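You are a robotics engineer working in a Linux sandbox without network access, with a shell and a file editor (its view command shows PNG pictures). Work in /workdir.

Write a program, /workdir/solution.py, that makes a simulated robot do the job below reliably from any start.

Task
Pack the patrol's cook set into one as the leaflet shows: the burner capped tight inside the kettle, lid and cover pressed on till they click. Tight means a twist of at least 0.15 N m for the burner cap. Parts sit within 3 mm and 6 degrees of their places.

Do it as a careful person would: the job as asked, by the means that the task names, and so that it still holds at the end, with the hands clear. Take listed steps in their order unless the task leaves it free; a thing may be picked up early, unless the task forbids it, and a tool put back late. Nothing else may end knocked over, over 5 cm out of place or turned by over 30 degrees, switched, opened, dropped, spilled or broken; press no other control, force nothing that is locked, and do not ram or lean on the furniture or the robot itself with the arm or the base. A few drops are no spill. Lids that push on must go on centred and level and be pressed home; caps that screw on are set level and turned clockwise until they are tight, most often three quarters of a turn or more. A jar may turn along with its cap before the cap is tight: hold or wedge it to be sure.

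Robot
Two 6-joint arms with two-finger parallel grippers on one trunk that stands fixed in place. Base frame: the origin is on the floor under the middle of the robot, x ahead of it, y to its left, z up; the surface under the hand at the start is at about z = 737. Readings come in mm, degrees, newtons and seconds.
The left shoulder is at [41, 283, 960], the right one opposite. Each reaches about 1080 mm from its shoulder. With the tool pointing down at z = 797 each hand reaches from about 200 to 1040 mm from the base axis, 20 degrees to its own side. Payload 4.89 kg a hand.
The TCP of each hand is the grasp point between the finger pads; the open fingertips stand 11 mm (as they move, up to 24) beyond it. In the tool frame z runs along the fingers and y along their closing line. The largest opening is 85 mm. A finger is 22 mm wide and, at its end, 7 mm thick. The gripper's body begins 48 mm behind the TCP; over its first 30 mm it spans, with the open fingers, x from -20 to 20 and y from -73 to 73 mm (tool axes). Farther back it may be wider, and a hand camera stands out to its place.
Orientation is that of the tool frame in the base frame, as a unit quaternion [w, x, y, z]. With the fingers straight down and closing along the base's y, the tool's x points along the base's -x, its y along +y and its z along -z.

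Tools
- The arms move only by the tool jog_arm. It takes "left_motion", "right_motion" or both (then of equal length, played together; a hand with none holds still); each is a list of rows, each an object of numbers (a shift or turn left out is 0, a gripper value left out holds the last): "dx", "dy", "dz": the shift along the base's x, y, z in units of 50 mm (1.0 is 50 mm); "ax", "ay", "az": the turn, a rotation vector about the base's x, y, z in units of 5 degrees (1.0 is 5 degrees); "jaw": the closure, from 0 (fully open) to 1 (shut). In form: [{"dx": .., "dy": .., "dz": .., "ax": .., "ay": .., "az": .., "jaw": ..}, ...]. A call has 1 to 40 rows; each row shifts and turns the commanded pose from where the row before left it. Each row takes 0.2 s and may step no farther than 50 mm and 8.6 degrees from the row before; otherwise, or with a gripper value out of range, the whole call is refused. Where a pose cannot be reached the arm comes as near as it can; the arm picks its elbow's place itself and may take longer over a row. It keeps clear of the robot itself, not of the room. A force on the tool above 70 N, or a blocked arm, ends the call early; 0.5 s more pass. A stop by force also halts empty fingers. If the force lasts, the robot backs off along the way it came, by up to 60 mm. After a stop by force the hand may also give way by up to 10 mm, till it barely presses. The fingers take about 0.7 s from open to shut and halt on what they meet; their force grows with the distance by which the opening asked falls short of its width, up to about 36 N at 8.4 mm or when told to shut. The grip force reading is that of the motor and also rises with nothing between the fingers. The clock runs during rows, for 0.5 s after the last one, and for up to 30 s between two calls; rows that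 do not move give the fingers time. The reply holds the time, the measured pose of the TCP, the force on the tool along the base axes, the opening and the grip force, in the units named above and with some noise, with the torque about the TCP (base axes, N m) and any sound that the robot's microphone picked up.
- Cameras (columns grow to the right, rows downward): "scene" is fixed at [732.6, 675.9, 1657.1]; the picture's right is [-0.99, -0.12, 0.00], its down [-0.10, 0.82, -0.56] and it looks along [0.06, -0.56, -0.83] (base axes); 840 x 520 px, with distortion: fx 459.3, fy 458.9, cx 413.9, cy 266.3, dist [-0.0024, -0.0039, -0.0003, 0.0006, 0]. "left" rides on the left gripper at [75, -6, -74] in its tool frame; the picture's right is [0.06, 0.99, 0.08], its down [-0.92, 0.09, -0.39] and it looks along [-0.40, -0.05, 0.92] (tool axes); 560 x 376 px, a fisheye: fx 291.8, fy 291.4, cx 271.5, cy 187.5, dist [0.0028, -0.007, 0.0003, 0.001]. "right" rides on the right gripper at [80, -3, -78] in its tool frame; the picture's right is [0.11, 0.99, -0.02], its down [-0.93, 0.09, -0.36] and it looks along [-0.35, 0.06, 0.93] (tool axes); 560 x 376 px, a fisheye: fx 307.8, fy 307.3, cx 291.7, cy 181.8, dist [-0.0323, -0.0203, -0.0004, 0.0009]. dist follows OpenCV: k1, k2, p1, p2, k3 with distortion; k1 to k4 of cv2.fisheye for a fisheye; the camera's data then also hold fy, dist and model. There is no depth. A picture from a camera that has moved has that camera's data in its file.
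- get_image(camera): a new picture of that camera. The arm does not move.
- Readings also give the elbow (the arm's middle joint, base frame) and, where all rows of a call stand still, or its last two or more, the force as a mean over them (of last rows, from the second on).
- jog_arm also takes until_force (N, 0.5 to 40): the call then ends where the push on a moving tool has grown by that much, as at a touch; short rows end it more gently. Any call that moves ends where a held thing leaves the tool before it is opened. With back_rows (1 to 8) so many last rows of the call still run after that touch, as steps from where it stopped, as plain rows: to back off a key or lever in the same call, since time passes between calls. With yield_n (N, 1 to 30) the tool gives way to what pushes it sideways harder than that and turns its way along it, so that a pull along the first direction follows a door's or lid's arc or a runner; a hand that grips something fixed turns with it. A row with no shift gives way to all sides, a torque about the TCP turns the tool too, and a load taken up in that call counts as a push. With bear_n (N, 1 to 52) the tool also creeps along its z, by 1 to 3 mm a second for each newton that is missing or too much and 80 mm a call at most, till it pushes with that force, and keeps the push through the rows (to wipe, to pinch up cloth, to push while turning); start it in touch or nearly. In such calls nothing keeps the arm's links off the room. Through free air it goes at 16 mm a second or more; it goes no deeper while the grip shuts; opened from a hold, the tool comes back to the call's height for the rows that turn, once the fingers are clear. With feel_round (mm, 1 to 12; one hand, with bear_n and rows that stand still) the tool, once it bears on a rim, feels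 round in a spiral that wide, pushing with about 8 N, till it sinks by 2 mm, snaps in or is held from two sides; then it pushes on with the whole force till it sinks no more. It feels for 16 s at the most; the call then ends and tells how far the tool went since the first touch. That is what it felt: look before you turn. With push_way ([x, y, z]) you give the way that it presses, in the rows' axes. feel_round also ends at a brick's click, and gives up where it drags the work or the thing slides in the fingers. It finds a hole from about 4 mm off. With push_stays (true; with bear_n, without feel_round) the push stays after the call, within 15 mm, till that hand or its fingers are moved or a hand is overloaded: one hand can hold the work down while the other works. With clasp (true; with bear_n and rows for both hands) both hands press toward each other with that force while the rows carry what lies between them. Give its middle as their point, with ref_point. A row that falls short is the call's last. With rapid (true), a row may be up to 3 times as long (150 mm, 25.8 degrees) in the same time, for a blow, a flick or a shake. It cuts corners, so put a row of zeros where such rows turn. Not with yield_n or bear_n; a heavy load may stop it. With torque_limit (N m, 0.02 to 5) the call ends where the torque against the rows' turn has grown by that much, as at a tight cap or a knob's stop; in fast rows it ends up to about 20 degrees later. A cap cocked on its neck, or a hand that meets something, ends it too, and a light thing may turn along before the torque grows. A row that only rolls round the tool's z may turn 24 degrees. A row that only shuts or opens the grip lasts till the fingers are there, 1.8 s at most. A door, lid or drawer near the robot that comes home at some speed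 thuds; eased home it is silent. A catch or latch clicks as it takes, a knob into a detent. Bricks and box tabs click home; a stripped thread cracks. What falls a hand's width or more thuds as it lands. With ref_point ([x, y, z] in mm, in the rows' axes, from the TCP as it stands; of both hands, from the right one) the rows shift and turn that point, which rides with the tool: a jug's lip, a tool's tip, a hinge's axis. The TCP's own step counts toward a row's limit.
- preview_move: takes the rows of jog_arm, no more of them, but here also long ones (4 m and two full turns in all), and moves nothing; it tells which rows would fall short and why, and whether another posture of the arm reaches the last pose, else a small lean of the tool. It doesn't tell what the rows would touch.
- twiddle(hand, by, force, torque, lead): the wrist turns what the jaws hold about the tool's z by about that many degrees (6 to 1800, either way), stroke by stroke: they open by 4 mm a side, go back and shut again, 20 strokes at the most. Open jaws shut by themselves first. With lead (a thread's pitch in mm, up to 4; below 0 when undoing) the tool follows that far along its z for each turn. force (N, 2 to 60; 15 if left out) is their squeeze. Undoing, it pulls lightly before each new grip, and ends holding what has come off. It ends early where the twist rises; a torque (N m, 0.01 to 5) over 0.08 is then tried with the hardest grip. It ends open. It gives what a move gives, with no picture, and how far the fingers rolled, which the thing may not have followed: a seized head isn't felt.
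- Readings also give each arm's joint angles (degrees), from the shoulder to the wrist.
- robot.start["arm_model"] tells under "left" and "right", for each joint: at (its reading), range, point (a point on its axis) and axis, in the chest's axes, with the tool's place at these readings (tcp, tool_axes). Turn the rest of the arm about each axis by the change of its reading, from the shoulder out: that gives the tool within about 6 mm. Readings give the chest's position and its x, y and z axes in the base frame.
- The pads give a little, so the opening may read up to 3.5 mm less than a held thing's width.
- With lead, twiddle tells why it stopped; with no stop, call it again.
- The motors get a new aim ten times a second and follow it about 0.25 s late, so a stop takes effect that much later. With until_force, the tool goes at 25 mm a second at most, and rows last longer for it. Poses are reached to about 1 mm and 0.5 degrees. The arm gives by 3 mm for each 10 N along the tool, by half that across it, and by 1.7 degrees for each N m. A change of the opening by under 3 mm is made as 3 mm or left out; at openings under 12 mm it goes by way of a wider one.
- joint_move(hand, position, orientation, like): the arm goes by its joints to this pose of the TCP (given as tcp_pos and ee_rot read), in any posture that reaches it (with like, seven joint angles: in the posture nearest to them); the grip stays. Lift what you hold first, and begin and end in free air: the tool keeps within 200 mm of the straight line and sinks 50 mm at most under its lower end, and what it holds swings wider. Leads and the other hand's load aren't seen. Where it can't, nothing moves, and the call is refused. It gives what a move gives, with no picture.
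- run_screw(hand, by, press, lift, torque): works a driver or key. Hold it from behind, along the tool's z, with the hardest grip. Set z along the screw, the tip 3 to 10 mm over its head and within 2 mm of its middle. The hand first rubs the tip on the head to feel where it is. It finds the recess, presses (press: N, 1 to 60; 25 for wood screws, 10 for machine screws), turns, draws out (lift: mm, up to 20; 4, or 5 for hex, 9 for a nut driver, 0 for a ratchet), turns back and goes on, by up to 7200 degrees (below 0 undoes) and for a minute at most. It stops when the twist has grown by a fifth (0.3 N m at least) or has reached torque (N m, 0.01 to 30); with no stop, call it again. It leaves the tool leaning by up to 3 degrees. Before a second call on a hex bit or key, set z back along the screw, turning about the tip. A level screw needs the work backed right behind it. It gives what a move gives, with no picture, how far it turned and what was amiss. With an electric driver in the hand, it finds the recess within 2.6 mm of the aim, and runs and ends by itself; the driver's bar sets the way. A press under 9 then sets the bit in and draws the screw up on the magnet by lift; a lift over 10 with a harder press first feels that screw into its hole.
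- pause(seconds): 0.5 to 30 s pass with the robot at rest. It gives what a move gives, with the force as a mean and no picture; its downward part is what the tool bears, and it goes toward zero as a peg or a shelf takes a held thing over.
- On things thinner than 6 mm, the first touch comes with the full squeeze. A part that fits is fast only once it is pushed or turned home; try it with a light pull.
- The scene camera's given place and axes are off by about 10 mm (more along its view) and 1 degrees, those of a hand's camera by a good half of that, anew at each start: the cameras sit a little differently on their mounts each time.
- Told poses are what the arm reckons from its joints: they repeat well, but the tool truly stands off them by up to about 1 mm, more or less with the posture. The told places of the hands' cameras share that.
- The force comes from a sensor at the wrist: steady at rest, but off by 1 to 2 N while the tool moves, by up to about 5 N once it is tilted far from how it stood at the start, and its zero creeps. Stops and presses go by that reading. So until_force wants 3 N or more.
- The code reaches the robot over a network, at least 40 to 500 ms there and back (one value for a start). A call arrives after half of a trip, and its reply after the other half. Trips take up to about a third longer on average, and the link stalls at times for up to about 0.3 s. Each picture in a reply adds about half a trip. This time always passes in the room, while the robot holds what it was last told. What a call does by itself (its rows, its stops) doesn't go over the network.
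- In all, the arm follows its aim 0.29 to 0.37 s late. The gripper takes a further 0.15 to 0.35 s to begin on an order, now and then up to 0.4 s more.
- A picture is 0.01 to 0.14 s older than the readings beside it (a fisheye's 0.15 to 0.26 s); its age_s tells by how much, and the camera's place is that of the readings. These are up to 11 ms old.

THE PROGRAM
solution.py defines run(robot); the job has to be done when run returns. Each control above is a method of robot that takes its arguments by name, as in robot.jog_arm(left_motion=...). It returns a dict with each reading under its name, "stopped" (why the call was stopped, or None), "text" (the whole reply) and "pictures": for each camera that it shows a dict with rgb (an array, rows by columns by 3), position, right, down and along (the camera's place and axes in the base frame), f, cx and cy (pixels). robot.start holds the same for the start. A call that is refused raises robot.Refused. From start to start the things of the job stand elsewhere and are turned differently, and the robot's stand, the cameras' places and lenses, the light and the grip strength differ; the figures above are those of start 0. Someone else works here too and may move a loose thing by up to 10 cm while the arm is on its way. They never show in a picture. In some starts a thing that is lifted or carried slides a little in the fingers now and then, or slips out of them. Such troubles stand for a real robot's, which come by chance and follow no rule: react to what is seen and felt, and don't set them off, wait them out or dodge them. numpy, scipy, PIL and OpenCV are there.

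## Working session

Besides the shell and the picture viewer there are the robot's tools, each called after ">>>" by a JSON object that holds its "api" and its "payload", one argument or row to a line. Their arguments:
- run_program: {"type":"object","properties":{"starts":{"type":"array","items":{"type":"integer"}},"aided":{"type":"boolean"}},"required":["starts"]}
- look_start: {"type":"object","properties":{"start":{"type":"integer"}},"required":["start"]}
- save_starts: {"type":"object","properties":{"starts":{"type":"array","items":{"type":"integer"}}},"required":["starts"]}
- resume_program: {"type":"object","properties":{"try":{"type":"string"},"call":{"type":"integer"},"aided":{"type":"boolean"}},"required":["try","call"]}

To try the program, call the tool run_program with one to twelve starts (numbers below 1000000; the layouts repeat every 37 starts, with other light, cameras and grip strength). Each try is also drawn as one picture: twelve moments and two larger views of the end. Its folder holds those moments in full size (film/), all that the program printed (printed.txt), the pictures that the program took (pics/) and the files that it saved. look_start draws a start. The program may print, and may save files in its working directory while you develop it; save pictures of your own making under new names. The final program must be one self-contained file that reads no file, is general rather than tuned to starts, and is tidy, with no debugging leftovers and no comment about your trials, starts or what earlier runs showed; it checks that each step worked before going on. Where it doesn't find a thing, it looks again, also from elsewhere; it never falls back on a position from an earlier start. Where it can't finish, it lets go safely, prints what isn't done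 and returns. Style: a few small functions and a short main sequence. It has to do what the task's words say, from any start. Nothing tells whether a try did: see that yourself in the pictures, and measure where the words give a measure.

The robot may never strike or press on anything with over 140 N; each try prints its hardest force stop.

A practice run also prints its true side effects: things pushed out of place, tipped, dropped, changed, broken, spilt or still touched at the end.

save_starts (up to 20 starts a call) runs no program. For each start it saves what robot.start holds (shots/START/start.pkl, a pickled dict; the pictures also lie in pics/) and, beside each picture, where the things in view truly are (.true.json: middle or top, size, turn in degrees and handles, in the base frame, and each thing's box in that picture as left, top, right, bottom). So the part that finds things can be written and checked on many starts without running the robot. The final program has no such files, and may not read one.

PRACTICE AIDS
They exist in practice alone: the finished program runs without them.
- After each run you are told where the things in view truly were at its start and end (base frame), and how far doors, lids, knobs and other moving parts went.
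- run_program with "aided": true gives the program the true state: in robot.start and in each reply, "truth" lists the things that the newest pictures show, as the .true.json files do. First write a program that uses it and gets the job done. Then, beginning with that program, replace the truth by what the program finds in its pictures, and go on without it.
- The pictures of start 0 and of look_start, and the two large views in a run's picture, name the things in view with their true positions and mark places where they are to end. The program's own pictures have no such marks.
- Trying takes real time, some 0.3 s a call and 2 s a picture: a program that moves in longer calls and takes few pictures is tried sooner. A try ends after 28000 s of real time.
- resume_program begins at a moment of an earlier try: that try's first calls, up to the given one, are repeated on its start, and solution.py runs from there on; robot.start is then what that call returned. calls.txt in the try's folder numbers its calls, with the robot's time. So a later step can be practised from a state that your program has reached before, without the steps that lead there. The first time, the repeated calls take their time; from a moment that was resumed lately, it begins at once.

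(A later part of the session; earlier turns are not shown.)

```bash
cd /workdir && cp main.py solution.py && diff main.py exp/main_v6.py && wc -l solution.py && ls && cat solution.py | sed -n 1,480p
```

```text
950 solution.py
__pycache__
audit.py
cal0.pkl
cal1.pkl
dev.py
ds.py
ed.py
exp
geo.pkl
hist.py
main.py
mont.py
pics
runs
sh.sh
shots
solution.py
start0
summ.py
t_area.py
t_burn.py
t_cap.py
t_col.py
t_crop.py
t_det.py
t_find.py
t_geo.py
t_geo2.py
t_geo3.py
t_glance.py
t_hand.py
t_leaf.py
t_leaf2.py
t_loc.py
t_mc.py
t_mid.py
t_moved.py
t_noise.py
t_plan.py
t_reach.py
t_scr.py
t_slide.py
t_slip.py
t_stack.py
t_stand.py
t_turn.py
t_wall.py
t_when.py
tab.py
tab2.py
tr.sh
truth.py
v
vis0.py
vis1.py
"""Packs the cook set: nests the pots, caps the burner in the kettle, presses lid and cover on.

Every part is round, so the hand cameras find it by its circular edges.
Units are mm, degrees and newtons. A pose is [x, y, z, yaw, pitch, roll] of the TCP;
with all angles zero the fingers point straight down and the camera is on the robot's side.
"""
from collections import namedtuple
from copy import copy
from dataclasses import dataclass, replace

import cv2
import numpy as np
from scipy.ndimage import maximum_filter1d
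from scipy.signal import fftconvolve
from scipy.spatial import ConvexHull
from scipy.spatial.transform import Rotation

DOWN = Rotation.from_quat([0, 1, 0, 0])
UP = np.array([0, 0, 1, 0, 0, 0.])
REACH = 804       # longest usable stretch from shoulder to wrist
SEEN = .25        # match score from which a part counts as found
CENTRED = 1.1     # a part farther than this from its place is set again
GREEN, BRASS, GREY, ANY = (-1.25, 1, 0), (0, 1, -1.25), (0, -1, 1.3), (0, 0, 0)


class Trouble(Exception):
    """A step did not turn out as it should, and may be tried again."""


class Hopeless(Exception):
    """The job cannot be finished."""


@dataclass(eq=False)
class Part:
    name: str
    host: str        # the part that it is centred on
    radius: float
    height: float
    seat: float      # height of its foot over the table when it is set in its place
    wall: float      # radius of the wall to pinch; 0 for a grip across the middle
    width: float     # its thickness between the fingers
    depth: float     # how far the fingertips reach below its top to pack it ...
    deep: float      # ... and to move it about on the table
    tint: tuple      # weights of red, green and blue whose sum its colour makes positive
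    rings: list      # edges as (radius, height, 1 if brighter outside, -1 if darker, else 0)
    drop: float = 0  # height from which it slides home where the fingers have no room to follow
    foot: np.ndarray = None   # where the middle of its underside was last seen

    def resize(self, factor):
        for size in ('radius', 'height', 'seat', 'wall', 'width', 'depth', 'deep'):
            setattr(self, size, getattr(self, size) * factor)
        self.rings = [(r * factor, h * factor, sign) for r, h, sign in self.rings]

    @property
    def rims(self):
        """The edges that neither its wall nor its contents can hide."""
        return [ring for ring in self.rings if ring[1] > 8]


def cook_set():
    """The parts at their nominal size, in the leaflet's order."""
    return [
        Part('stand', '', 82.8, 48, 0, 80.8, 3, 16, 16, GREEN,
             [(82.6, 47.2, 0), (80.8, 48.1, 1), (79, 5.6, -1)]),
        Part('large billy', 'stand', 77, 51.9, 3.85, 75, 3, 12.5, 16, GREY,
             [(77, 52, -1), (75.2, 51.1, 1), (73.1, 5.3, -1)], drop=7),
        Part('medium billy', 'stand', 71.3, 55.9, 7.7, 69, 3, 12.5, 16, GREY,
             [(71.2, 56, -1), (69.5, 55, 1), (67.3, 5.3, -1)], drop=7),
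        Part('small billy', 'stand', 65.5, 59.6, 11.55, 63.1, 3, 12.5, 16, GREY,
             [(65.4, 59.6, -1), (63.7, 58.6, 1), (61.5, 5.3, -1)], drop=7),
        Part('kettle', 'stand', 59.7, 59.6, 15.4, 44.9, 3, 8, 9, GREY,
             [(44.6, 60.6, 1), (47, 60.8, -1), (25.9, 5.2, -1)]),
        Part('burner', 'kettle', 24, 25, 19.25, 0, 41, 7, 7.5, BRASS,
             [(18.1, 25.9, 1), (19.8, 26.4, -1), (24.1, 18.8, 0)]),
        Part('flame ring', 'burner', 16.4, 17.4, 34.7, 0, 31.2, 6.5, 13, GREY,
             [(10.3, 18.5, 1), (15.7, 18.4, -1)]),
        Part('cap', 'burner', 24, 19.6, 39.9, 0, 47.7, 8, 15, GREY,
             [(22.5, 20.3, -1), (23.9, 19, 1)]),
        Part('simmer ring', 'cap', 28, 13.5, 45.5, 0, 56, 6.5, 10, BRASS,
             [(11.3, 14.6, 1), (27.2, 14.4, 0)], drop=7.5),
        Part('lid', 'kettle', 47.6, 22.1, 70.5, 0, 20.6, 11, 11, GREY,
             [(10.6, 21.7, 1), (47.8, 9.2, 0)]),
        Part('cover', 'stand', 86.4, 74.6, 43.5, 0, 30.5, 19, 19, GREEN,
             [(14.9, 75, 0), (81.3, 53.5, 0)]),
    ]


# ---------------------------------------------------------------- geometry

def unit(angle):
    return np.array([np.cos(np.radians(angle)), np.sin(np.radians(angle))])


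def apart(a, b):
    """Horizontal distance."""
    return np.linalg.norm(a[..., :2] - b[..., :2], axis=-1)


def grid_between(low, high, step):
    return np.moveaxis(np.mgrid[low[0]:high[0]:step, low[1]:high[1]:step], 0, -1)


def attitude(pose):
    return Rotation.from_euler('ZYX', pose[-3:], degrees=True) * DOWN


def angles(rotation, near_yaw):
    yaw, pitch, roll = (rotation * DOWN.inv()).as_euler('ZYX', degrees=True)
    return near_yaw + (yaw - near_yaw + 180) % 360 - 180, pitch, roll


def row_between(start, end):
    turn = (attitude(end) * attitude(start).inv()).as_rotvec(degrees=True)
    return dict(zip(('dx', 'dy', 'dz', 'ax', 'ay', 'az'), np.r_[(end - start)[:3] / 50, turn / 5].tolist()))


def outline(rings):
    """Points round each ring, from the middle of the part's foot."""
    circle = unit(np.arange(0, 360, 6)).T
    return np.array([np.c_[r * circle, np.full(len(circle), h)] for r, h, _ in rings])


def fingertip(gap):
    """How far the fingertips stand beyond the TCP at this opening."""
    return np.interp(gap, [0, 26, 40, 51, 65, 75, 85], [23.5, 23.3, 21.9, 20, 17, 14.3, 10.8])


# ---------------------------------------------------------------- seeing

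class View:
    """A picture of a hand's fisheye camera; `error` is the turn and shift of its mount."""

    def __init__(self, picture, error):
        self.picture, self.error = picture, error
        self.position = np.array(picture['position'])
        self.axes = np.array([picture[axis] for axis in ('right', 'down', 'along')])
        self.centre = np.array([picture['cx'], picture['cy']])
        self.image = cv2.GaussianBlur(np.float32(picture['rgb']), (0, 0), .6)

    def filtered(self, tint):
        """The same view, showing only how strong this colour is: grey edges vanish in it."""
        view = copy(self)
        view.image = np.dstack([self.image @ np.float32(np.sign(tint))] * 3)
        return view

    def project(self, points, error=None):
        error = self.error if error is None else error
        axes = Rotation.from_rotvec(error[:3], degrees=True).as_matrix() @ self.axes
        rays = (points - self.position) @ axes.T + error[3:]
        across = np.hypot(rays[..., :1], rays[..., 1:2]) + 1e-9
        theta = np.arctan2(across, rays[..., 2:])
        theta *= np.polyval([*self.picture['dist'][::-1], 1], np.minimum(theta, 1.2) ** 2)
        return rays[..., :2] * theta / across * [self.picture['f'], self.picture['fy']] + self.centre

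    def shows(self, pixels):
        inside = ((pixels > 2) & (pixels < np.array(self.image.shape[1::-1]) - 3)).all(-1)
        return inside & (apart(pixels, self.centre) < .95 * self.picture['f'])

    def sample(self, pixels):
        return cv2.remap(self.image, np.float32(pixels), None, cv2.INTER_CUBIC,
                         borderMode=cv2.BORDER_REPLICATE)

    def from_above(self, grid, z):
        """Colours, edges (complex, of length below 1) and coverage of a level plane."""
        pixels = self.project(np.dstack([grid, np.full(grid.shape[:2], z)]))
        covered = self.shows(pixels) & (apart(grid, self.position) < 330 + .5 * (self.position[2] - z))
        colours = cv2.GaussianBlur(self.sample(pixels), (0, 0), .7)
        slope = np.gradient(colours, axis=0) + 1j * np.gradient(colours, axis=1)
        return colours, slope * (covered / np.sqrt((abs(slope) ** 2).sum(2) + 25))[..., None], covered

    def edges_near(self, pixels, normals, signs, blur):
        """For each pixel, the distance along its normal to an edge, and that edge's clearness."""
        steps = np.linspace(-2.5, 2.5, int(10 * blur) | 1) * blur
        lines = pixels[:, None] + normals[:, None] * steps[:, None]
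        beside = normals[:, None, ::-1] * [1, -1]
        slope = np.gradient(np.mean([self.sample(lines + k * beside) for k in (-1, 0, 1)], 0), steps, axis=1)
        energy = (slope ** 2).sum(2) * (slope.sum(2) * signs[:, None] >= 0) * np.exp(-.5 * (steps / blur) ** 2)
        return energy ** 2 @ steps / ((energy ** 2).sum(1) + 1e-9), energy.max(1) / (energy.max(1) + 30)


def ring_kernel(radius, order):
    """Averages round a circle, turning each value back by `order` times its direction."""
    span = np.arange(-int(radius) - 3, int(radius) + 4)
    offsets = -(span[:, None] + 1j * span)
    weights = np.exp(-(abs(offsets) - radius) ** 2 / .7)
    return weights / weights.sum() * np.exp(-1j * order * np.angle(offsets))


def match(views, part, grid, slack=1):
    """How well, from 0 to 1, the views show the part standing at each grid point."""
    def round_circle(field, radius, order=0):
        return fftconvolve(field, ring_kernel(radius / (grid[1, 0, 0] - grid[0, 0, 0]), order), 'same').real

    total = coverage = 0
    for view in views:
        score = 0
        for radius, height, sign in part.rings:
            colours, edges, covered = view.from_above(grid, part.foot[2] + height)
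            edge = round_circle((edges ** 2).sum(2), radius, 2)
            if sign:
                edge = (edge + sign * round_circle(edges.sum(2) / 3 ** .5, radius, 1)) / 2
            score = score + edge / len(part.rings)
        tint = round_circle(covered * (colours @ part.tint) / (abs(colours).mean(2) + 20), .82 * radius)
        total = total + cv2.dilate(score + 3 * np.minimum(tint, 0), np.ones((slack, slack)))
        coverage = coverage + round_circle(covered, radius)
    return total / np.maximum(coverage + .2, 1)


def fit(views, rings, pixels_of, guess, spread, blurs):
    """Adjusts the parameters of pixels_of(view, parameters) till the rings lie on edges."""
    signs, spread = np.array(rings)[:, 2:], np.array(spread)
    change = np.zeros(len(guess))
    for blur in blurs:
        normal_matrix, pull = np.eye(len(guess)) * blur ** 2, -change * blur ** 2
        for view in views:
            now = guess + spread * change
            pixels = pixels_of(view, now)
            shown = view.shows(pixels)
            if not shown.any():
                continue
            normals = (np.roll(pixels, -1, 1) - np.roll(pixels, 1, 1))[shown][:, ::-1] * [-1, 1]
            normals /= np.linalg.norm(normals, axis=1, keepdims=True)
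            misses, clearness = view.edges_near(pixels[shown], normals, (signs * shown)[shown], blur)
            slopes = np.array([((pixels_of(view, now + nudge) - pixels)[shown] * normals).sum(1) * 1e3
                               for nudge in np.diag(spread) * 1e-3])
            weighted = slopes * clearness / (1 + (2 * misses / blur) ** 2)
            normal_matrix += weighted @ slopes.T
            pull += weighted @ misses
        change += np.linalg.solve(normal_matrix, pull)
    return guess + spread * change


def locate(view, part, span):
    """Where the view shows the part, within span of its last place, and how well."""
    border = span + part.radius + 5
    grid = grid_between(part.foot - border, part.foot + border, 1.)
    score = np.where(apart(grid, part.foot) < span, match([view], part, grid), -1)
    guess = np.r_[grid.reshape(-1, 2)[score.argmax()], part.foot[2]]
    foot = fit([view], part.rings, lambda _, foot: view.project(outline(part.rings) + foot),
               guess, [5, 5, 1], (2, 1.5, 1.5, 1, 1, 1))
    return foot[:2], score.max()


# ---------------------------------------------------------------- moving

class Arm:
    """One of the robot's arms, moved by absolute poses."""

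    def __init__(self, robot, side):
        self.robot, self.side, self.reply = robot, side, robot.start
        self.sign = 1 if side == 'left' else -1
        self.base = np.add(robot.start['arm_model'][side]['point'][0], robot.start['chest position'])
        self.aim = self.pose   # the commanded pose, from which the next rows start
        self.heard = ''
        camera, to_tool = robot.start['pictures'][side], attitude(self.aim).inv()
        self.camera_place = to_tool.apply(camera['position'] - self.aim[:3])
        self.sight_behind = np.degrees(camera['cy'] / camera['fy'] + np.arcsin(to_tool.apply(camera['along'])[0]))
        self.camera_error = np.zeros(6)

    def read(self, name):
        return self.reply[f'{self.side}_{name}']

    @property
    def pose(self):
        position = np.array(self.read('tcp_pos'))
        rotation = Rotation.from_quat(np.roll(self.read('ee_rot'), -1))
        return np.r_[position, angles(rotation, self.heading(position))]

    def heading(self, point):
        """Direction of the arm's plane with the hand over this point: the middle of its yaws."""
        x, y = point[:2] - self.base[:2]
        return np.degrees(np.arctan2(y, x) + self.sign * np.arcsin(133 / np.hypot(x, y)))

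    def stretch(self, pose):
        """Distance from the shoulder to the first wrist joint in this pose."""
        along = attitude(pose).apply([0, 0, 1])
        wrist = pose[:3] - 242 * along
        normal = np.r_[unit(self.heading(wrist) + 90), 0]
        link = np.cross(along, normal)
        span = wrist - 100 * link / np.linalg.norm(link) - self.base
        return np.linalg.norm(span - normal * (span @ normal))

    def within_reach(self, pose):
        pose = np.array(pose, float)
        while self.stretch(pose) > REACH + 3:
            pose[:2] -= 2 * unit(self.heading(pose))
        return pose

    def play(self, poses, step=40, gap=None, rest=2, **limits):
        """Goes through the poses, setting the opening on the way; returns why it stopped, if it did."""
        way = [self.aim]
        for start, end in zip([self.aim, *poses], poses):
            count = int(max(np.linalg.norm((end - start)[:3]) / step, abs(end - start)[3:].sum() / min(step, 8))) + 1
            way += [self.within_reach(pose) for pose in np.linspace(start, end, count + 1)[1:]]
        rows = [row_between(a, b) for a, b in zip(way, way[1:])] + [{'dx': 0} for _ in range(rest)]
        if gap is not None:
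            rows[0]['jaw'] = float(max(1 - gap / 85, 0))
        for first in range(0, len(rows), 40):
            self.reply = self.robot.jog_arm(**{f'{self.side}_motion': rows[first:first + 40]}, **limits)
            self.heard += str(self.reply.get('heard') or '')
            if self.reply['stopped'] or 'out of reach' in self.reply['text']:
                self.aim = self.pose
                return self.reply['stopped'] or 'out of reach'
        miss = self.pose - way[-1]
        pushing = miss[2] > 1 and self.read('ft_force')[2] > 2
        self.aim = way[-1] + (.5 * miss if poses and not pushing else 0)

    def move(self, *poses, **options):
        if stopped := self.play(poses, **options):
            raise Trouble(stopped)

    def travel(self, pose, height, **options):
        """Goes to the pose, crossing over at this height at least."""
        here = self.aim
        self.move(here + UP * max(height - here[2], 0), pose + UP * max(height - pose[2], 0), pose, **options)

    def settle(self, pose):
        """Goes to a pose nearby as exactly as the arm can."""
        for _ in range(5):
            if np.linalg.norm((self.pose - pose) * [1, 1, .5, .5, .3, .3]) > .45:
                self.move(pose)

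    def feel(self, pose, slowly=10):
        """Goes down toward the pose, the last part slowly, till it touches; returns the height left."""
        heights = np.arange(0, np.clip(self.aim[2] - pose[2], 1, slowly), 1.2)[::-1]
        self.play([pose + height * UP for height in heights], step=2.5, rest=0, until_force=3.5)
        return self.pose[2] - pose[2]

    def push(self, force):
        """Changes the downward push to this force, making up for the way the arm gives."""
        give = np.r_[.083 * unit(self.heading(self.aim)), .58, 0, 0, 0]
        for share in (.7, 1):
            self.play([self.aim - share * give * (force - self.read('ft_force')[2])], step=4)

    def open_to(self, gap):
        self.play([], gap=gap, rest=4)

    def look(self):
        return View(self.robot.get_image(camera=self.side)['pictures'][self.side], self.camera_error)


class Grasp(namedtuple('Grasp', 'arm part depth twist side lean')):
    """A way to hold a part: yaw from the arm's heading, side of the wall, outward lean."""

    def pose(self, foot, slide=np.zeros(5)):
        """The hand's pose with the part upright at foot, after a slide (shift, tilt) in the fingers."""
        part, yaw = self.part, self.arm.heading(foot) + self.twist
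        depth = self.depth - 5 * np.sin(np.radians(self.lean))
        pinched = foot + np.r_[self.side * part.wall * unit(yaw + 90), part.height - depth]
        pad = slide[:3] + [-6 * np.sign(self.lean), 0, fingertip(part.width)]
        rotation = attitude([yaw, self.lean, 0]) * Rotation.from_rotvec([*-slide[3:], 0], degrees=True)
        return np.r_[pinched - rotation.apply(pad), angles(rotation, yaw)]

    def foot(self):
        """Where the held part's foot is now."""
        pose, hand = self.pose(self.part.foot), self.arm.aim
        return hand[:3] + (attitude(hand) * attitude(pose).inv()).apply(self.part.foot - pose[:3])

    def reaches(self, foot):
        return self.arm.stretch(self.pose(foot)) < REACH

    def holds(self):
        return max(1.2, self.part.width - 4) < self.arm.read('finger_gap') < self.part.width + 4

    def seen_slide(self):
        """How the part lies in the fingers, by the hand's camera."""
        view, hand, part = self.arm.look(), self.arm.pose, self.part

        def pixels_of(_, slide):
            held = self.pose(part.foot, slide)
            turn = (attitude(held) * attitude(hand).inv()).as_matrix()
            return view.project((outline(part.rings) + part.foot - held[:3]) @ turn + hand[:3])

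        tilt = part.radius / 20
        return fit([view], part.rings, pixels_of, np.zeros(5), [.3, .5, 3, tilt, tilt],
                   (8, 6, 4, 3, 2, 2, 1.5, 1.5, 1, 1))


# ---------------------------------------------------------------- the table and what stands on it

class Bench:
    """Knows where the parts are, and finds them again."""
    GRID = grid_between((330, -830), (1200, 830), 2.5)

    def __init__(self, robot):
        self.arms = [Arm(robot, 'left'), Arm(robot, 'right')]
        self.working = self.arms[0]
        self.parts = {part.name: part for part in cook_set()}
        self.stack = [self.parts['stand']]
        self.z = 740.     # the table's rough height, till it is seen and felt
        self.areas = []
        for part in self.parts.values():
            part.foot = np.array([0, 0, self.z])

    def standing(self, but=()):
        """Rows of x, y, radius and top of the parts."""
        return np.array([[*part.foot[:2], part.radius, part.foot[2] + part.height]
                         for part in self.parts.values() if part not in but])

    def room(self, points, but=()):
        """Distance from each point to each part."""
        others = self.standing(but)
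        return apart(points[..., None, :], others) - others[:, 2]

    def nested(self, part):
        """Whether the part has been set into the stand."""
        return part.foot[2] > self.z + 1

    def note(self, part, place):
        """Takes down a part's new place; what is packed in it has moved along."""
        shift = np.r_[place - part.foot[:2], 0]
        for each in self.stack[self.stack.index(part):] if part in self.stack else [part]:
            each.foot = each.foot + shift

    def visible(self, part):
        """A copy of the part with those of its edges that show."""
        return replace(part, rings=part.rims if part in self.stack[:-1] else part.rings)

    def park(self, but=None):
        for arm in self.arms:
            aside = np.array([480, 640 * arm.sign, self.z + 300, 0, 0, 0])
            if arm is not but and apart(arm.pose, aside) > 20:
                arm.travel(aside, self.z + 150, step=45)

    def go(self, arm, pose, gap=85):
        """Takes the empty hand to a pose, over the parts and with the other hand out of its way."""
        self.park(but=arm)
        self.working = arm
        arm.travel(pose, max(self.z + 105, self.standing()[:, 3].max() + 35), gap=gap)

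    def overviews(self, yaw):
        """Views from high up that cover the table."""
        for arm in self.arms:
            for x, y, lean in ((560, 150, 0), (700, 120, 0), (860, 180, -15),
                               (860, 480, -15), (660, 500, 0), (500, 450, 0)):
                self.go(arm, np.array([x + 10 * arm.sign, y * arm.sign, self.z + 345, yaw * arm.sign, lean, 0]))
                yield arm.look()

    def find(self, views, parts, slack=1):
        """Places the parts where the views show them best; returns those that they don't show."""
        scores = {part: match(views, part, self.GRID, slack) for part in parts}
        while scores:
            best = max(scores, key=lambda part: scores[part].max())
            if scores[best].max() < SEEN:
                break
            self.note(best, self.GRID.reshape(-1, 2)[scores.pop(best).argmax()])
            for part, score in scores.items():
                score[apart(self.GRID, best.foot) < best.radius + part.radius - 10] = 0
        return list(scores)

    def calibrate(self, views, parts, z_spread, blurs):
        """Fits the cameras' mounts, the table's height, the set's size and the parts' places."""
        rings = [ring for part in parts for ring in part.rims]
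        owners = [index for index, part in enumerate(parts) for _ in part.rims]
        points, (left, right) = outline(rings), (arm.camera_error for arm in self.arms)

        def feet(values):
            return np.c_[values[14:].reshape(-1, 2), np.full(len(parts), values[12])]

        def pixels_of(view, values):
            return view.project(points * values[13] + feet(values)[owners, None],
                                values[:6] if view.error is left else values[6:12])

        guess = np.r_[left, right, self.z, 1, np.ravel([part.foot[:2] for part in parts])]
        spread = [1, 1, 1, 6, 6, 6] * 2 + [z_spread, .03] + [10, 10] * len(parts)
        values = fit(views, rings, pixels_of, guess, spread, blurs)
        left[:], right[:], self.z = values[:6], values[6:12], values[12]
        for part, foot in zip(parts, feet(values)):
            part.foot = foot
        for part in self.parts.values():
            part.foot[2] = self.z
            part.resize(values[13])

    def outline_areas(self, views):
        """Marks what is surely table: the parts' spread, and from there up to the near edge and the ends."""
        def votes(angle, span=200):
            before = (rims @ unit(angle)).min() + 10 - self.GRID @ unit(angle)
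            return np.histogram(before, span // 5, (0, span), weights=(lines * np.exp(-2j * np.radians(angle))).real)[0]
```

```bash
cd /workdir && sed -n 480,960p solution.py
```

```text
        def to_edge(points, angle, span=200):
            edge = (rims @ unit(angle)).min() - max(5 * votes(angle, span).argmax() - 35, 0)
            return np.vstack([points, points - np.outer(points @ unit(angle) - edge, unit(angle))])

        _, edges, covered = zip(*(view.from_above(self.GRID, self.z) for view in views))
        lines = sum((edge ** 2).sum(2) for edge in edges) / (sum(covered) + 1)
        rims = np.vstack([outline([(r, 0, 0)])[0, :, :2] + [x, y] for x, y, r, _ in self.standing()])
        ahead = max(np.arange(-40, 40, .25), key=lambda angle: votes(angle).max())
        middle = to_edge(rims, ahead)
        lines *= self.GRID @ unit(ahead) > (middle @ unit(ahead)).min()
        ends = [to_edge(middle[middle @ unit(angle) < (rims @ unit(angle)).min() + 200], angle, 300)
                for angle in (ahead - 90, ahead + 90)]
        self.areas = [ConvexHull(points).equations for points in (middle, *ends)]

    def spots(self, radius):
        """Places where a thing of this radius stands wholly on the table."""
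        points = self.GRID[::3, ::3].reshape(-1, 2)
        return points[np.min([(points @ area[:, :2].T + area[:, 2]).max(1) for area in self.areas], 0) < 2 - radius]

    def touch_table(self, arm):
        spots = self.spots(30)
        cost = np.maximum(60 - self.room(spots).min(1), 0) * 20 + abs(apart(spots, arm.base) - 700)
        for _ in range(3):
            spot = spots[cost.argmin()]
            pose = np.r_[spot, self.z + fingertip(0), arm.heading(spot), 0, 0]
            self.go(arm, pose + 90 * UP, gap=0)
            if arm.feel(pose + 18 * UP, slowly=1) < 3 and arm.feel(pose - 22 * UP, slowly=40) > 3:
                return arm.pose[2] - fingertip(0)
            cost[apart(spots, spot) < 120] = np.inf
        raise Hopeless('the table top could not be felt')

    def views_around(self, arm):
        """Close views of a part from all sides, which show how the camera sits on the hand."""
        part = min(self.parts.values(), key=lambda part: abs(apart(part.foot, arm.base) - 600) - 2 * part.radius)
        for yaw in arm.heading(part.foot) + np.linspace(-150, 150, 5):
            self.go(arm, np.r_[part.foot[:2] + 25 * unit(yaw), self.z + 125, yaw, 0, 0])
            yield arm.look()

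    def survey(self):
        """Finds all parts. The billies differ by size alone, so the others give the scale first."""
        parts, views = list(self.parts.values()), []
        distinct = [self.parts[name] for name in ('stand', 'cover', 'lid', 'simmer ring', 'flame ring')]
        for yaw in (0, 40, -40):
            views += self.overviews(yaw)
            missing = self.find(views, distinct, slack=4)
            if len(missing) < 3:
                self.calibrate(views, [p for p in distinct if p not in missing], 10, (8, 8, 6, 6, 4, 4, 3, 2, 2))
                missing = self.find(views, parts)
            if not missing:
                break
        else:
            raise Hopeless('not found: ' + ', '.join(part.name for part in missing))
        self.outline_areas(views)
        heights = []
        for arm in self.arms[::-1]:
            heights.append(self.touch_table(arm))
            views += self.views_around(arm)
        self.z = np.mean(heights) if np.ptp(heights) < 3 else min(heights)
        self.calibrate(views, parts, .01, (10, 8, 6, 4, 3, 2, 2, 1.5, 1.5, 1, 1))

    def look_round(self):
        """Finds the loose parts anew, and the stand by the innermost billy that it holds."""
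        loose = [part for part in self.parts.values() if part not in self.stack]
        pot = self.visible(self.stack[:4][-1])
        for part in loose:
            part.foot[2] = self.z
        views = []
        for yaw in (0, 40):
            views += self.overviews(yaw)
            if not (missing := self.find(views, loose + [pot])):
                return self.note(self.stack[0], pot.foot[:2])
        raise Hopeless('not found upright on the table: ' + ', '.join(part.name for part in missing))

    def close_view(self, arm, part):
        """A view from straight above the part, with the hand leaning so that all of it shows."""
        top = part.foot[2] + part.height
        z = max(top + 2.6 * part.radius, self.standing()[:, 3].max() + 115)
        lean = max(np.degrees(np.arctan2(part.radius + 14, z - top)) - arm.sight_behind, 0)
        turns = [[yaw, lean, 0] for yaw in arm.heading(part.foot) + arm.sign * np.arange(0, 161, 20)]
        poses = [np.r_[[*part.foot[:2], z] - attitude(turn).apply(arm.camera_place), turn] for turn in turns]
        self.go(arm, min(poses, key=lambda pose: max(arm.stretch(pose), REACH)))
        return arm.look()

    def confirm(self, arm, *parts):
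        """Measures places from close above the first part; it is trouble if one has moved."""
        view = self.close_view(arm, parts[0])
        for part in parts:
            if part in self.stack and part.tint != GREY:
                silhouette = replace(part, rings=[(*max(part.rings)[:2], -1)], tint=ANY)
                place, score = locate(view.filtered(part.tint), silhouette, 8)
            else:
                place, score = locate(view, self.visible(part), 8)
            if score < (SEEN / 2 if self.nested(part) else SEEN):
                self.look_round()
                raise Trouble(f'the {part.name} was not where it had been')
            self.note(part, place)

    def check_way(self, arm, start, end):
        """Looks down on the loose parts beside a way, and closer at those that seem to have been moved."""
        way = np.linspace(start, end, 12)
        self.go(arm, np.array([640, way[:, 1].mean(), self.z + 345, 0, 0, 0]))
        view = arm.look()
        for part in self.parts.values():
            loose = part not in self.stack and not self.nested(part)
            if loose and apart(way, part.foot).min() < part.radius + 220 and locate(view, part, 8)[1] < SEEN:
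                self.confirm(min(self.arms, key=lambda each: apart(each.base, part.foot)), part)


# ---------------------------------------------------------------- handling

def clearance(bench, grasp, foot):
    """Least distance of the open fingers, the gripper and its camera from the other parts."""
    half, tip = grasp.part.width / 2 + 8, fingertip(grasp.part.width)
    sections = [(0, 11, half + 7), (20, 12, half + 13), (38, 14, half + 17), (48, 19, half + 32),
                (62, 20, 72), (95, 38, 30)]
    hull = [[x * deep, y * wide, tip - up] for up, deep, wide in sections for x in (-1, 0, 1) for y in (-1, 1)]
    hull += [[x, y, -55] for x in (65, 100) for y in (-22, 22)]
    pose, others = grasp.pose(foot), bench.standing(but=[grasp.part])
    points = (attitude(pose).apply(hull) + pose[:3])[:, None]
    others = others[apart(others, foot) > 15]
    return np.maximum(apart(points, others) - others[:, 2], points[..., 2] - others[:, 3]).min(initial=99)


def choose_grasp(bench, arms, part, depth, twist):
    """The most upright grasp that one of the arms reaches, clear of the neighbours and near this twist."""
    lifted = np.r_[part.foot[:2], bench.z + 95]
    if part.wall and bench.nested(part):
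        depth -= part.drop
    for lean in (0, 10, 18, 26, 34, 42):
        grasps = [Grasp(arm, part, part.deep if lean else depth, turn, side, lean)
                  for arm in arms for turn in range(-160, 161, 10) for side in (-1, 1)
                  if not lean or abs(turn) > 120]
        gaps = {grasp: clearance(bench, grasp, part.foot) for grasp in grasps if grasp.reaches(lifted)}
        if max(gaps.values(), default=0) > 2:
            return max((grasp for grasp in gaps if gaps[grasp] > 2),
                       key=lambda grasp: 6 * min(gaps[grasp], 14) - .5 * abs(grasp.twist - twist)
                       - .3 * max(grasp.arm.stretch(grasp.pose(lifted)), 600)
                       - 200 * (bench.nested(part) and grasp.arm is not bench.working))
    raise Trouble(f'no hand can get at the {part.name}')


def grip(bench, grasp):
    """Takes hold of the part, after a last look at whether it still stands there."""
    arm, part = grasp.arm, grasp.part
    pose = grasp.pose(part.foot)
    above = pose + (grasp.depth + 7) * UP
    bench.go(arm, above, gap=max(part.width + (4.5 if bench.nested(part) else 13), 13))
    arm.settle(above)
    if not bench.nested(part):
        place, score = locate(arm.look(), part, 12)
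        if score < SEEN / 2 or apart(place, part.foot) > 3.5:
            raise Trouble('it has moved')
    if arm.feel(pose, slowly=1) > 2:
        raise Trouble('the fingers met something')
    arm.settle(pose)
    arm.open_to(0)
    if not grasp.holds():
        raise Trouble('the fingers did not close on it')


def route(bench, grasp, start, end, margin):
    """Places for the held part's foot: low over the bare table, and round the others or else over them."""
    def heights(points):
        gaps = np.maximum(bench.room(points, but=[part]) - part.radius - margin, 0)
        tops = bench.standing(but=[part])[:, 3] - gaps * (1 - grasp.lean / 60)
        sag = .45 * part.wall
        return tops.max(-1, initial=bench.z) + margin + sag

    part, vias = grasp.part, bench.spots(grasp.part.radius)
    vias = np.vstack([start, vias[apart(vias, grasp.arm.base) < 850]])
    cost = sum(apart(vias, place) * (heights(np.linspace(vias, place, 12)).mean(0) - bench.z + 20)
               for place in (start, end))
    via = vias[cost.argmin()]
    way = np.vstack([np.linspace(a, b, int(apart(a, b) / 20) + 2) for a, b in ((start, via), (via, end))])
    return np.c_[way, maximum_filter1d(heights(way), 3)]


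def carry(bench, grasp, foot, margin=15):
    """Carries the held part to where it is about to enter its place."""
    arm, start = grasp.arm, grasp.foot()
    way = route(bench, grasp, start[:2], foot[:2], margin)
    twists = np.linspace(arm.aim[3] - arm.heading(start), grasp.twist, len(way))
    poses = [grasp._replace(twist=twist).pose(place) for twist, place in zip(twists, way)]
    if grasp.part.radius < 40:
        poses.append(grasp.pose(foot) + (margin + 4) * UP)
    arm.move(*poses, step=24)


def setting_pose(grasp, foot, misjudged):
    """The hand's pose that sets the part upright at foot, allowing for how it has slid in the fingers."""
    slide, lever = grasp.seen_slide() - misjudged, np.radians(grasp.part.radius)
    if np.linalg.norm(slide * [1, 1, 0, lever, lever]) < 1.6:
        slide *= [0, 0, 1, 0, 0]   # too small to tell from noise
    slide[2] = max(slide[2], 0)
    return grasp.pose(foot, slide)


def goes_in(grasp, pose, drop):
    """Lowers the held part to `drop` above the pose; if it lands on a rim instead, lifts it clear again."""
    arm = grasp.arm
    if not grasp.holds():
        raise Trouble('it slipped out')
    arm.settle(pose + UP * (arm.aim[2] - pose[2]))
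    arm.feel(pose + (drop or -5) * UP)
    height = arm.pose[2] - pose[2] - drop
    if not -4 < height < 14:
        raise Trouble(f'it came to rest {height:.0f} mm off its height')
    if height > 2:
        arm.move(arm.aim + 5 * UP)
    elif grasp.part.wall:
        swing = .19 * drop * grasp.side * unit(pose[3] + 90)   # a pot that is let go lands nearer the hand
        arm.settle(pose + np.r_[-swing, height + drop + .3, 0, 0, 0])
    return height <= 2


def lower(grasp, foot, misjudged, drop=0):
    """Lowers the held part to foot, feeling round in widening circles for the way in."""
    above = grasp.arm.aim
    for asides in ([(0, 0)], [(0, 0), *1.2 * unit(np.arange(0, 360, 60)).T], 2.4 * unit(np.arange(30, 360, 45)).T):
        pose = setting_pose(grasp, foot, misjudged)
        if any(goes_in(grasp, pose + np.r_[aside, 0, 0, 0, 0], drop) for aside in asides):
            return
        grasp.arm.move(above, step=10)
    raise Trouble('it would not go in')


def let_go(arm, rise):
    """Opens a little and draws the fingers off, then narrows them so that they catch nothing."""
    arm.open_to(max(arm.read('finger_gap') + 4.5, 13))
    arm.play([arm.aim + rise * UP], step=4)
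    if arm.read('finger_gap') > 45:
        arm.open_to(40)


def transfer(bench, grasp, foot, drop=0):
    """Picks the part up and sets it down at foot; if that fails, puts it back where it was."""
    arm, part = grasp.arm, grasp.part
    lifted = np.r_[foot[:2], bench.z + 95]
    turned = [grasp._replace(twist=twist) for twist in range(-160, 161, 10)]
    placing = min(turned, key=lambda other: abs(other.twist - grasp.twist) + .5 * abs(other.twist)
                  - 1e4 * other.reaches(lifted) - 40 * min(clearance(bench, other, foot), 8))
    if not placing.reaches(lifted):
        raise Trouble('its place is out of reach')
    grip(bench, grasp)
    misjudged = grasp.seen_slide()
    try:
        carry(bench, placing, foot)
        lower(placing, foot, misjudged, drop)
        part.foot = foot
    except Trouble:
        arm.open_to(0)
        if grasp.holds():
            carry(bench, grasp, part.foot, margin=35)
            arm.feel(setting_pose(grasp, part.foot, misjudged) - 5 * UP)
        elif apart(arm.pose, placing.pose(foot)) < 15:
            part.foot = foot
        raise
    let_go(arm, grasp.depth + 3)


def nudge(bench, grasp, shift):
    """Lifts a packed part a hair and sets it down shifted."""
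    grip(bench, grasp)
    grasp.arm.settle(grasp.pose(grasp.part.foot + np.r_[shift, .7]))
    let_go(grasp.arm, grasp.depth + 3)
    bench.note(grasp.part, grasp.part.foot[:2] + shift)


def persist(bench, part, step):
    """Repeats step(twist), with the hand turned otherwise each time, till it reports success."""
    for twist in (0, 40, -40, 80, -80, 20, -20, 60, -60, 0):
        try:
            if step(twist):
                return
        except Trouble as trouble:
            print(f'{part.name}: {trouble}; trying again')
            let_go(bench.working, 22)
    raise Hopeless(f'the {part.name} would not go to its place')


def free_spot(bench, part, arm, keep_clear):
    """A roomy place near the part that this arm reaches, off the place meant for the stand; else None."""
    spots = bench.spots(max(part.radius, 45))
    gap = np.minimum(bench.room(spots, but=[part]).min(1), apart(spots, keep_clear) - 85) - part.radius
    usable = (gap > 10) & (abs(apart(spots, arm.base) - 650) < 205 + part.wall / 2)
    cost = apart(spots, part.foot) + 8 * np.maximum(45 - gap, 0)
    return np.r_[spots[usable][cost[usable].argmin()], bench.z] if usable.any() else None


def relocate(bench, part, twist, spot_for):
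    """Moves a part across the table, to spot_for(arm), with an arm for which there is such a place."""
    arms = [arm for arm in bench.arms if spot_for(arm) is not None]
    if not arms:
        raise Hopeless(f'there is no room to set the {part.name} down')
    grasp = choose_grasp(bench, arms, part, part.deep, twist)
    spot = spot_for(grasp.arm)
    bench.check_way(grasp.arm, part.foot, spot)
    bench.confirm(grasp.arm, part)
    transfer(bench, grasp, spot)


def work_place(bench):
    """A place for the stand that both hands reach, and the parts that stand in its way there."""
    stand, *others = bench.parts.values()
    spots = np.vstack([stand.foot[:2], bench.spots(stand.radius)])
    gaps = bench.room(spots, but=[stand]) - stand.radius
    far = np.max([apart(spots, arm.base) for arm in bench.arms], 0)
    cost = ((gaps < 12) @ [100 + part.radius for part in others] + 1.5 * np.clip(35 - gaps, 0, 23).sum(1)
            + np.maximum(far - 820, 0) + 50 * np.maximum(far - 865, 0) + .1 * apart(spots, stand.foot))
    cost[1:] += 60
    return np.r_[spots[cost.argmin()], bench.z], np.array(others)[gaps[cost.argmin()] < 12]


def bring_stand_near(bench):
    """Clears the work place and sets the stand there."""
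    def step(twist):
        spot, in_the_way = work_place(bench)
        for part in in_the_way:
            relocate(bench, part, twist, lambda arm: free_spot(bench, part, arm, spot))
        if apart(spot, stand.foot) > 0:
            relocate(bench, stand, twist, lambda arm: spot)
        return True

    stand = bench.parts['stand']
    persist(bench, stand, step)


# ---------------------------------------------------------------- packing

def lay_fingers_on(bench, part, twist=0):
    """Sets the fingertips on the part's top; returns how far the part stands above its seat."""
    arm, gap = bench.working, part.width - 24 if part.width > 35 else 0
    bench.confirm(arm, part)
    top = bench.z + part.seat + part.height
    pose = np.r_[part.foot[:2], top + fingertip(gap), arm.heading(part.foot) + twist, 0, 0]
    bench.go(arm, pose + 14 * UP, gap)
    arm.settle(pose + 14 * UP)
    height = arm.feel(pose - 9 * UP, slowly=16) - 9
    part.foot[2] = bench.z + part.seat + height
    return height


def lift_off(arm):
    arm.push(0)
    arm.play([arm.aim + 8 * UP], step=4)


def drag(bench, shift, force):
    """Slides the topmost packed part under the fingertips; with a firm push the pots come half way along."""
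    arm, part = bench.working, bench.stack[-1]
    lay_fingers_on(bench, part)
    arm.push(arm.read('ft_force')[2] + force)
    arm.play([arm.aim + np.r_[shift, 0, 0, 0, 0]], step=1)
    lift_off(arm)
    bench.note(part, part.foot[:2] + shift)


def sits_home(bench, part):
    """Whether a part that came down by its own weight has sunk into its seat."""
    if part.wall or not bench.nested(part):
        return False
    height = lay_fingers_on(bench, part)
    lift_off(bench.working)
    return abs(height) < 2


def screw_tight(bench, cap):
    """Turns the cap clockwise under the fingertips; their push keeps the burner from turning along."""
    def resists(force, torque, angle, step):
        """One stroke; tells whether the twist grew by this torque."""
        heights.append(lay_fingers_on(bench, cap, twist=angle / 2))
        arm.push(force)
        stopped = arm.play([arm.aim - [0, 0, angle / 180, angle, 0, 0]], step, rest=0, torque_limit=torque)
        lift_off(arm)
        return 'torque' in str(stopped)

    arm, heights = bench.working, []
    for force, torque in ((52, .26), (52, .21), (58, .21), (63, .19)):
        for _ in range(3):
            if resists(force=22, torque=.07, angle=319, step=8):
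                break
        if resists(force, torque, angle=79, step=4) and heights[-1] < heights[0] - 2:
            return
    raise Hopeless('the cap would not screw down tight')


def press_home(bench, lid):
    """Presses on the knob, harder and harder, till it clicks."""
    def clicked():
        return any(sound in arm.heard for arm in bench.arms for sound in ('snap', 'click'))

    lay_fingers_on(bench, lid)
    for force in range(10, 61, 5):
        bench.working.push(force)
        if clicked():
            break
    lift_off(bench.working)
    if not clicked():
        raise Trouble('it did not click')


def pack(bench, name, fasten=None):
    """Brings the part to the middle of its host, and fastens it if it is of that kind."""
    def step(twist):
        if not sits_home(bench, part):
            grasp = choose_grasp(bench, bench.arms, part, part.depth, twist)
            if grasp.lean:
                return relocate(bench, part, twist, lambda arm: free_spot(bench, part, arm, host.foot))
            if not bench.nested(part):
                bench.check_way(grasp.arm, part.foot, host.foot)
                bench.confirm(grasp.arm, host)
            bench.confirm(grasp.arm, part)
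            transfer(bench, grasp, np.r_[host.foot[:2], bench.z + part.seat], part.drop)
            if part.drop and not part.wall:
                return sits_home(bench, part)
        if fasten:
            fasten(bench, part)
        bench.confirm(bench.working, part)
        return True

    part = bench.parts[name]
    host = bench.parts[part.host]
    for arm in bench.arms:
        arm.heard = ''
    persist(bench, part, step)
    bench.stack.append(part)


def centre(bench, name, host='stand'):
    """Checks that a packed part sits in the middle of the host, and shifts it there if it doesn't."""
    def step(twist):
        bench.confirm(bench.working, bench.parts[host], part)
        shift = (bench.parts[host].foot - part.foot)[:2]
        if np.linalg.norm(shift) < next(allowances):
            return True
        if part is not bench.stack[-1]:
            drag(bench, 1.8 * shift, force=30)
        elif host == 'kettle':
            drag(bench, shift, force=2)
        else:
            nudge(bench, choose_grasp(bench, bench.arms, part, part.depth, twist), shift)

    part, allowances = bench.parts[name], iter(np.linspace(CENTRED, 2.8, 10))
    persist(bench, part, step)


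def run(robot):
    bench = Bench(robot)
    try:
        bench.survey()
        bring_stand_near(bench)
        for name in ('large billy', 'medium billy', 'small billy', 'kettle'):
            pack(bench, name)
            centre(bench, name)
        pack(bench, 'burner')
        pack(bench, 'flame ring')
        pack(bench, 'cap', screw_tight)
        centre(bench, 'small billy')
        centre(bench, 'cap', 'kettle')
        pack(bench, 'simmer ring')
        centre(bench, 'simmer ring', 'kettle')
        pack(bench, 'lid', press_home)
        centre(bench, 'small billy')
        centre(bench, 'lid')
        pack(bench, 'cover', press_home)
    except (Trouble, Hopeless, robot.Refused) as reason:
        left = [name for name, part in bench.parts.items() if part not in bench.stack]
        print(f'Stopped: {reason}. Not packed: {", ".join(left)}.')
        let_go(bench.working, 22)
    bench.park()
```

```bash
cd /workdir && cmp main.py solution.py && echo same && ls runs | tail -5
```

```text
same
031_start164
031_start165
032_start120
033_start120
034_start120
```

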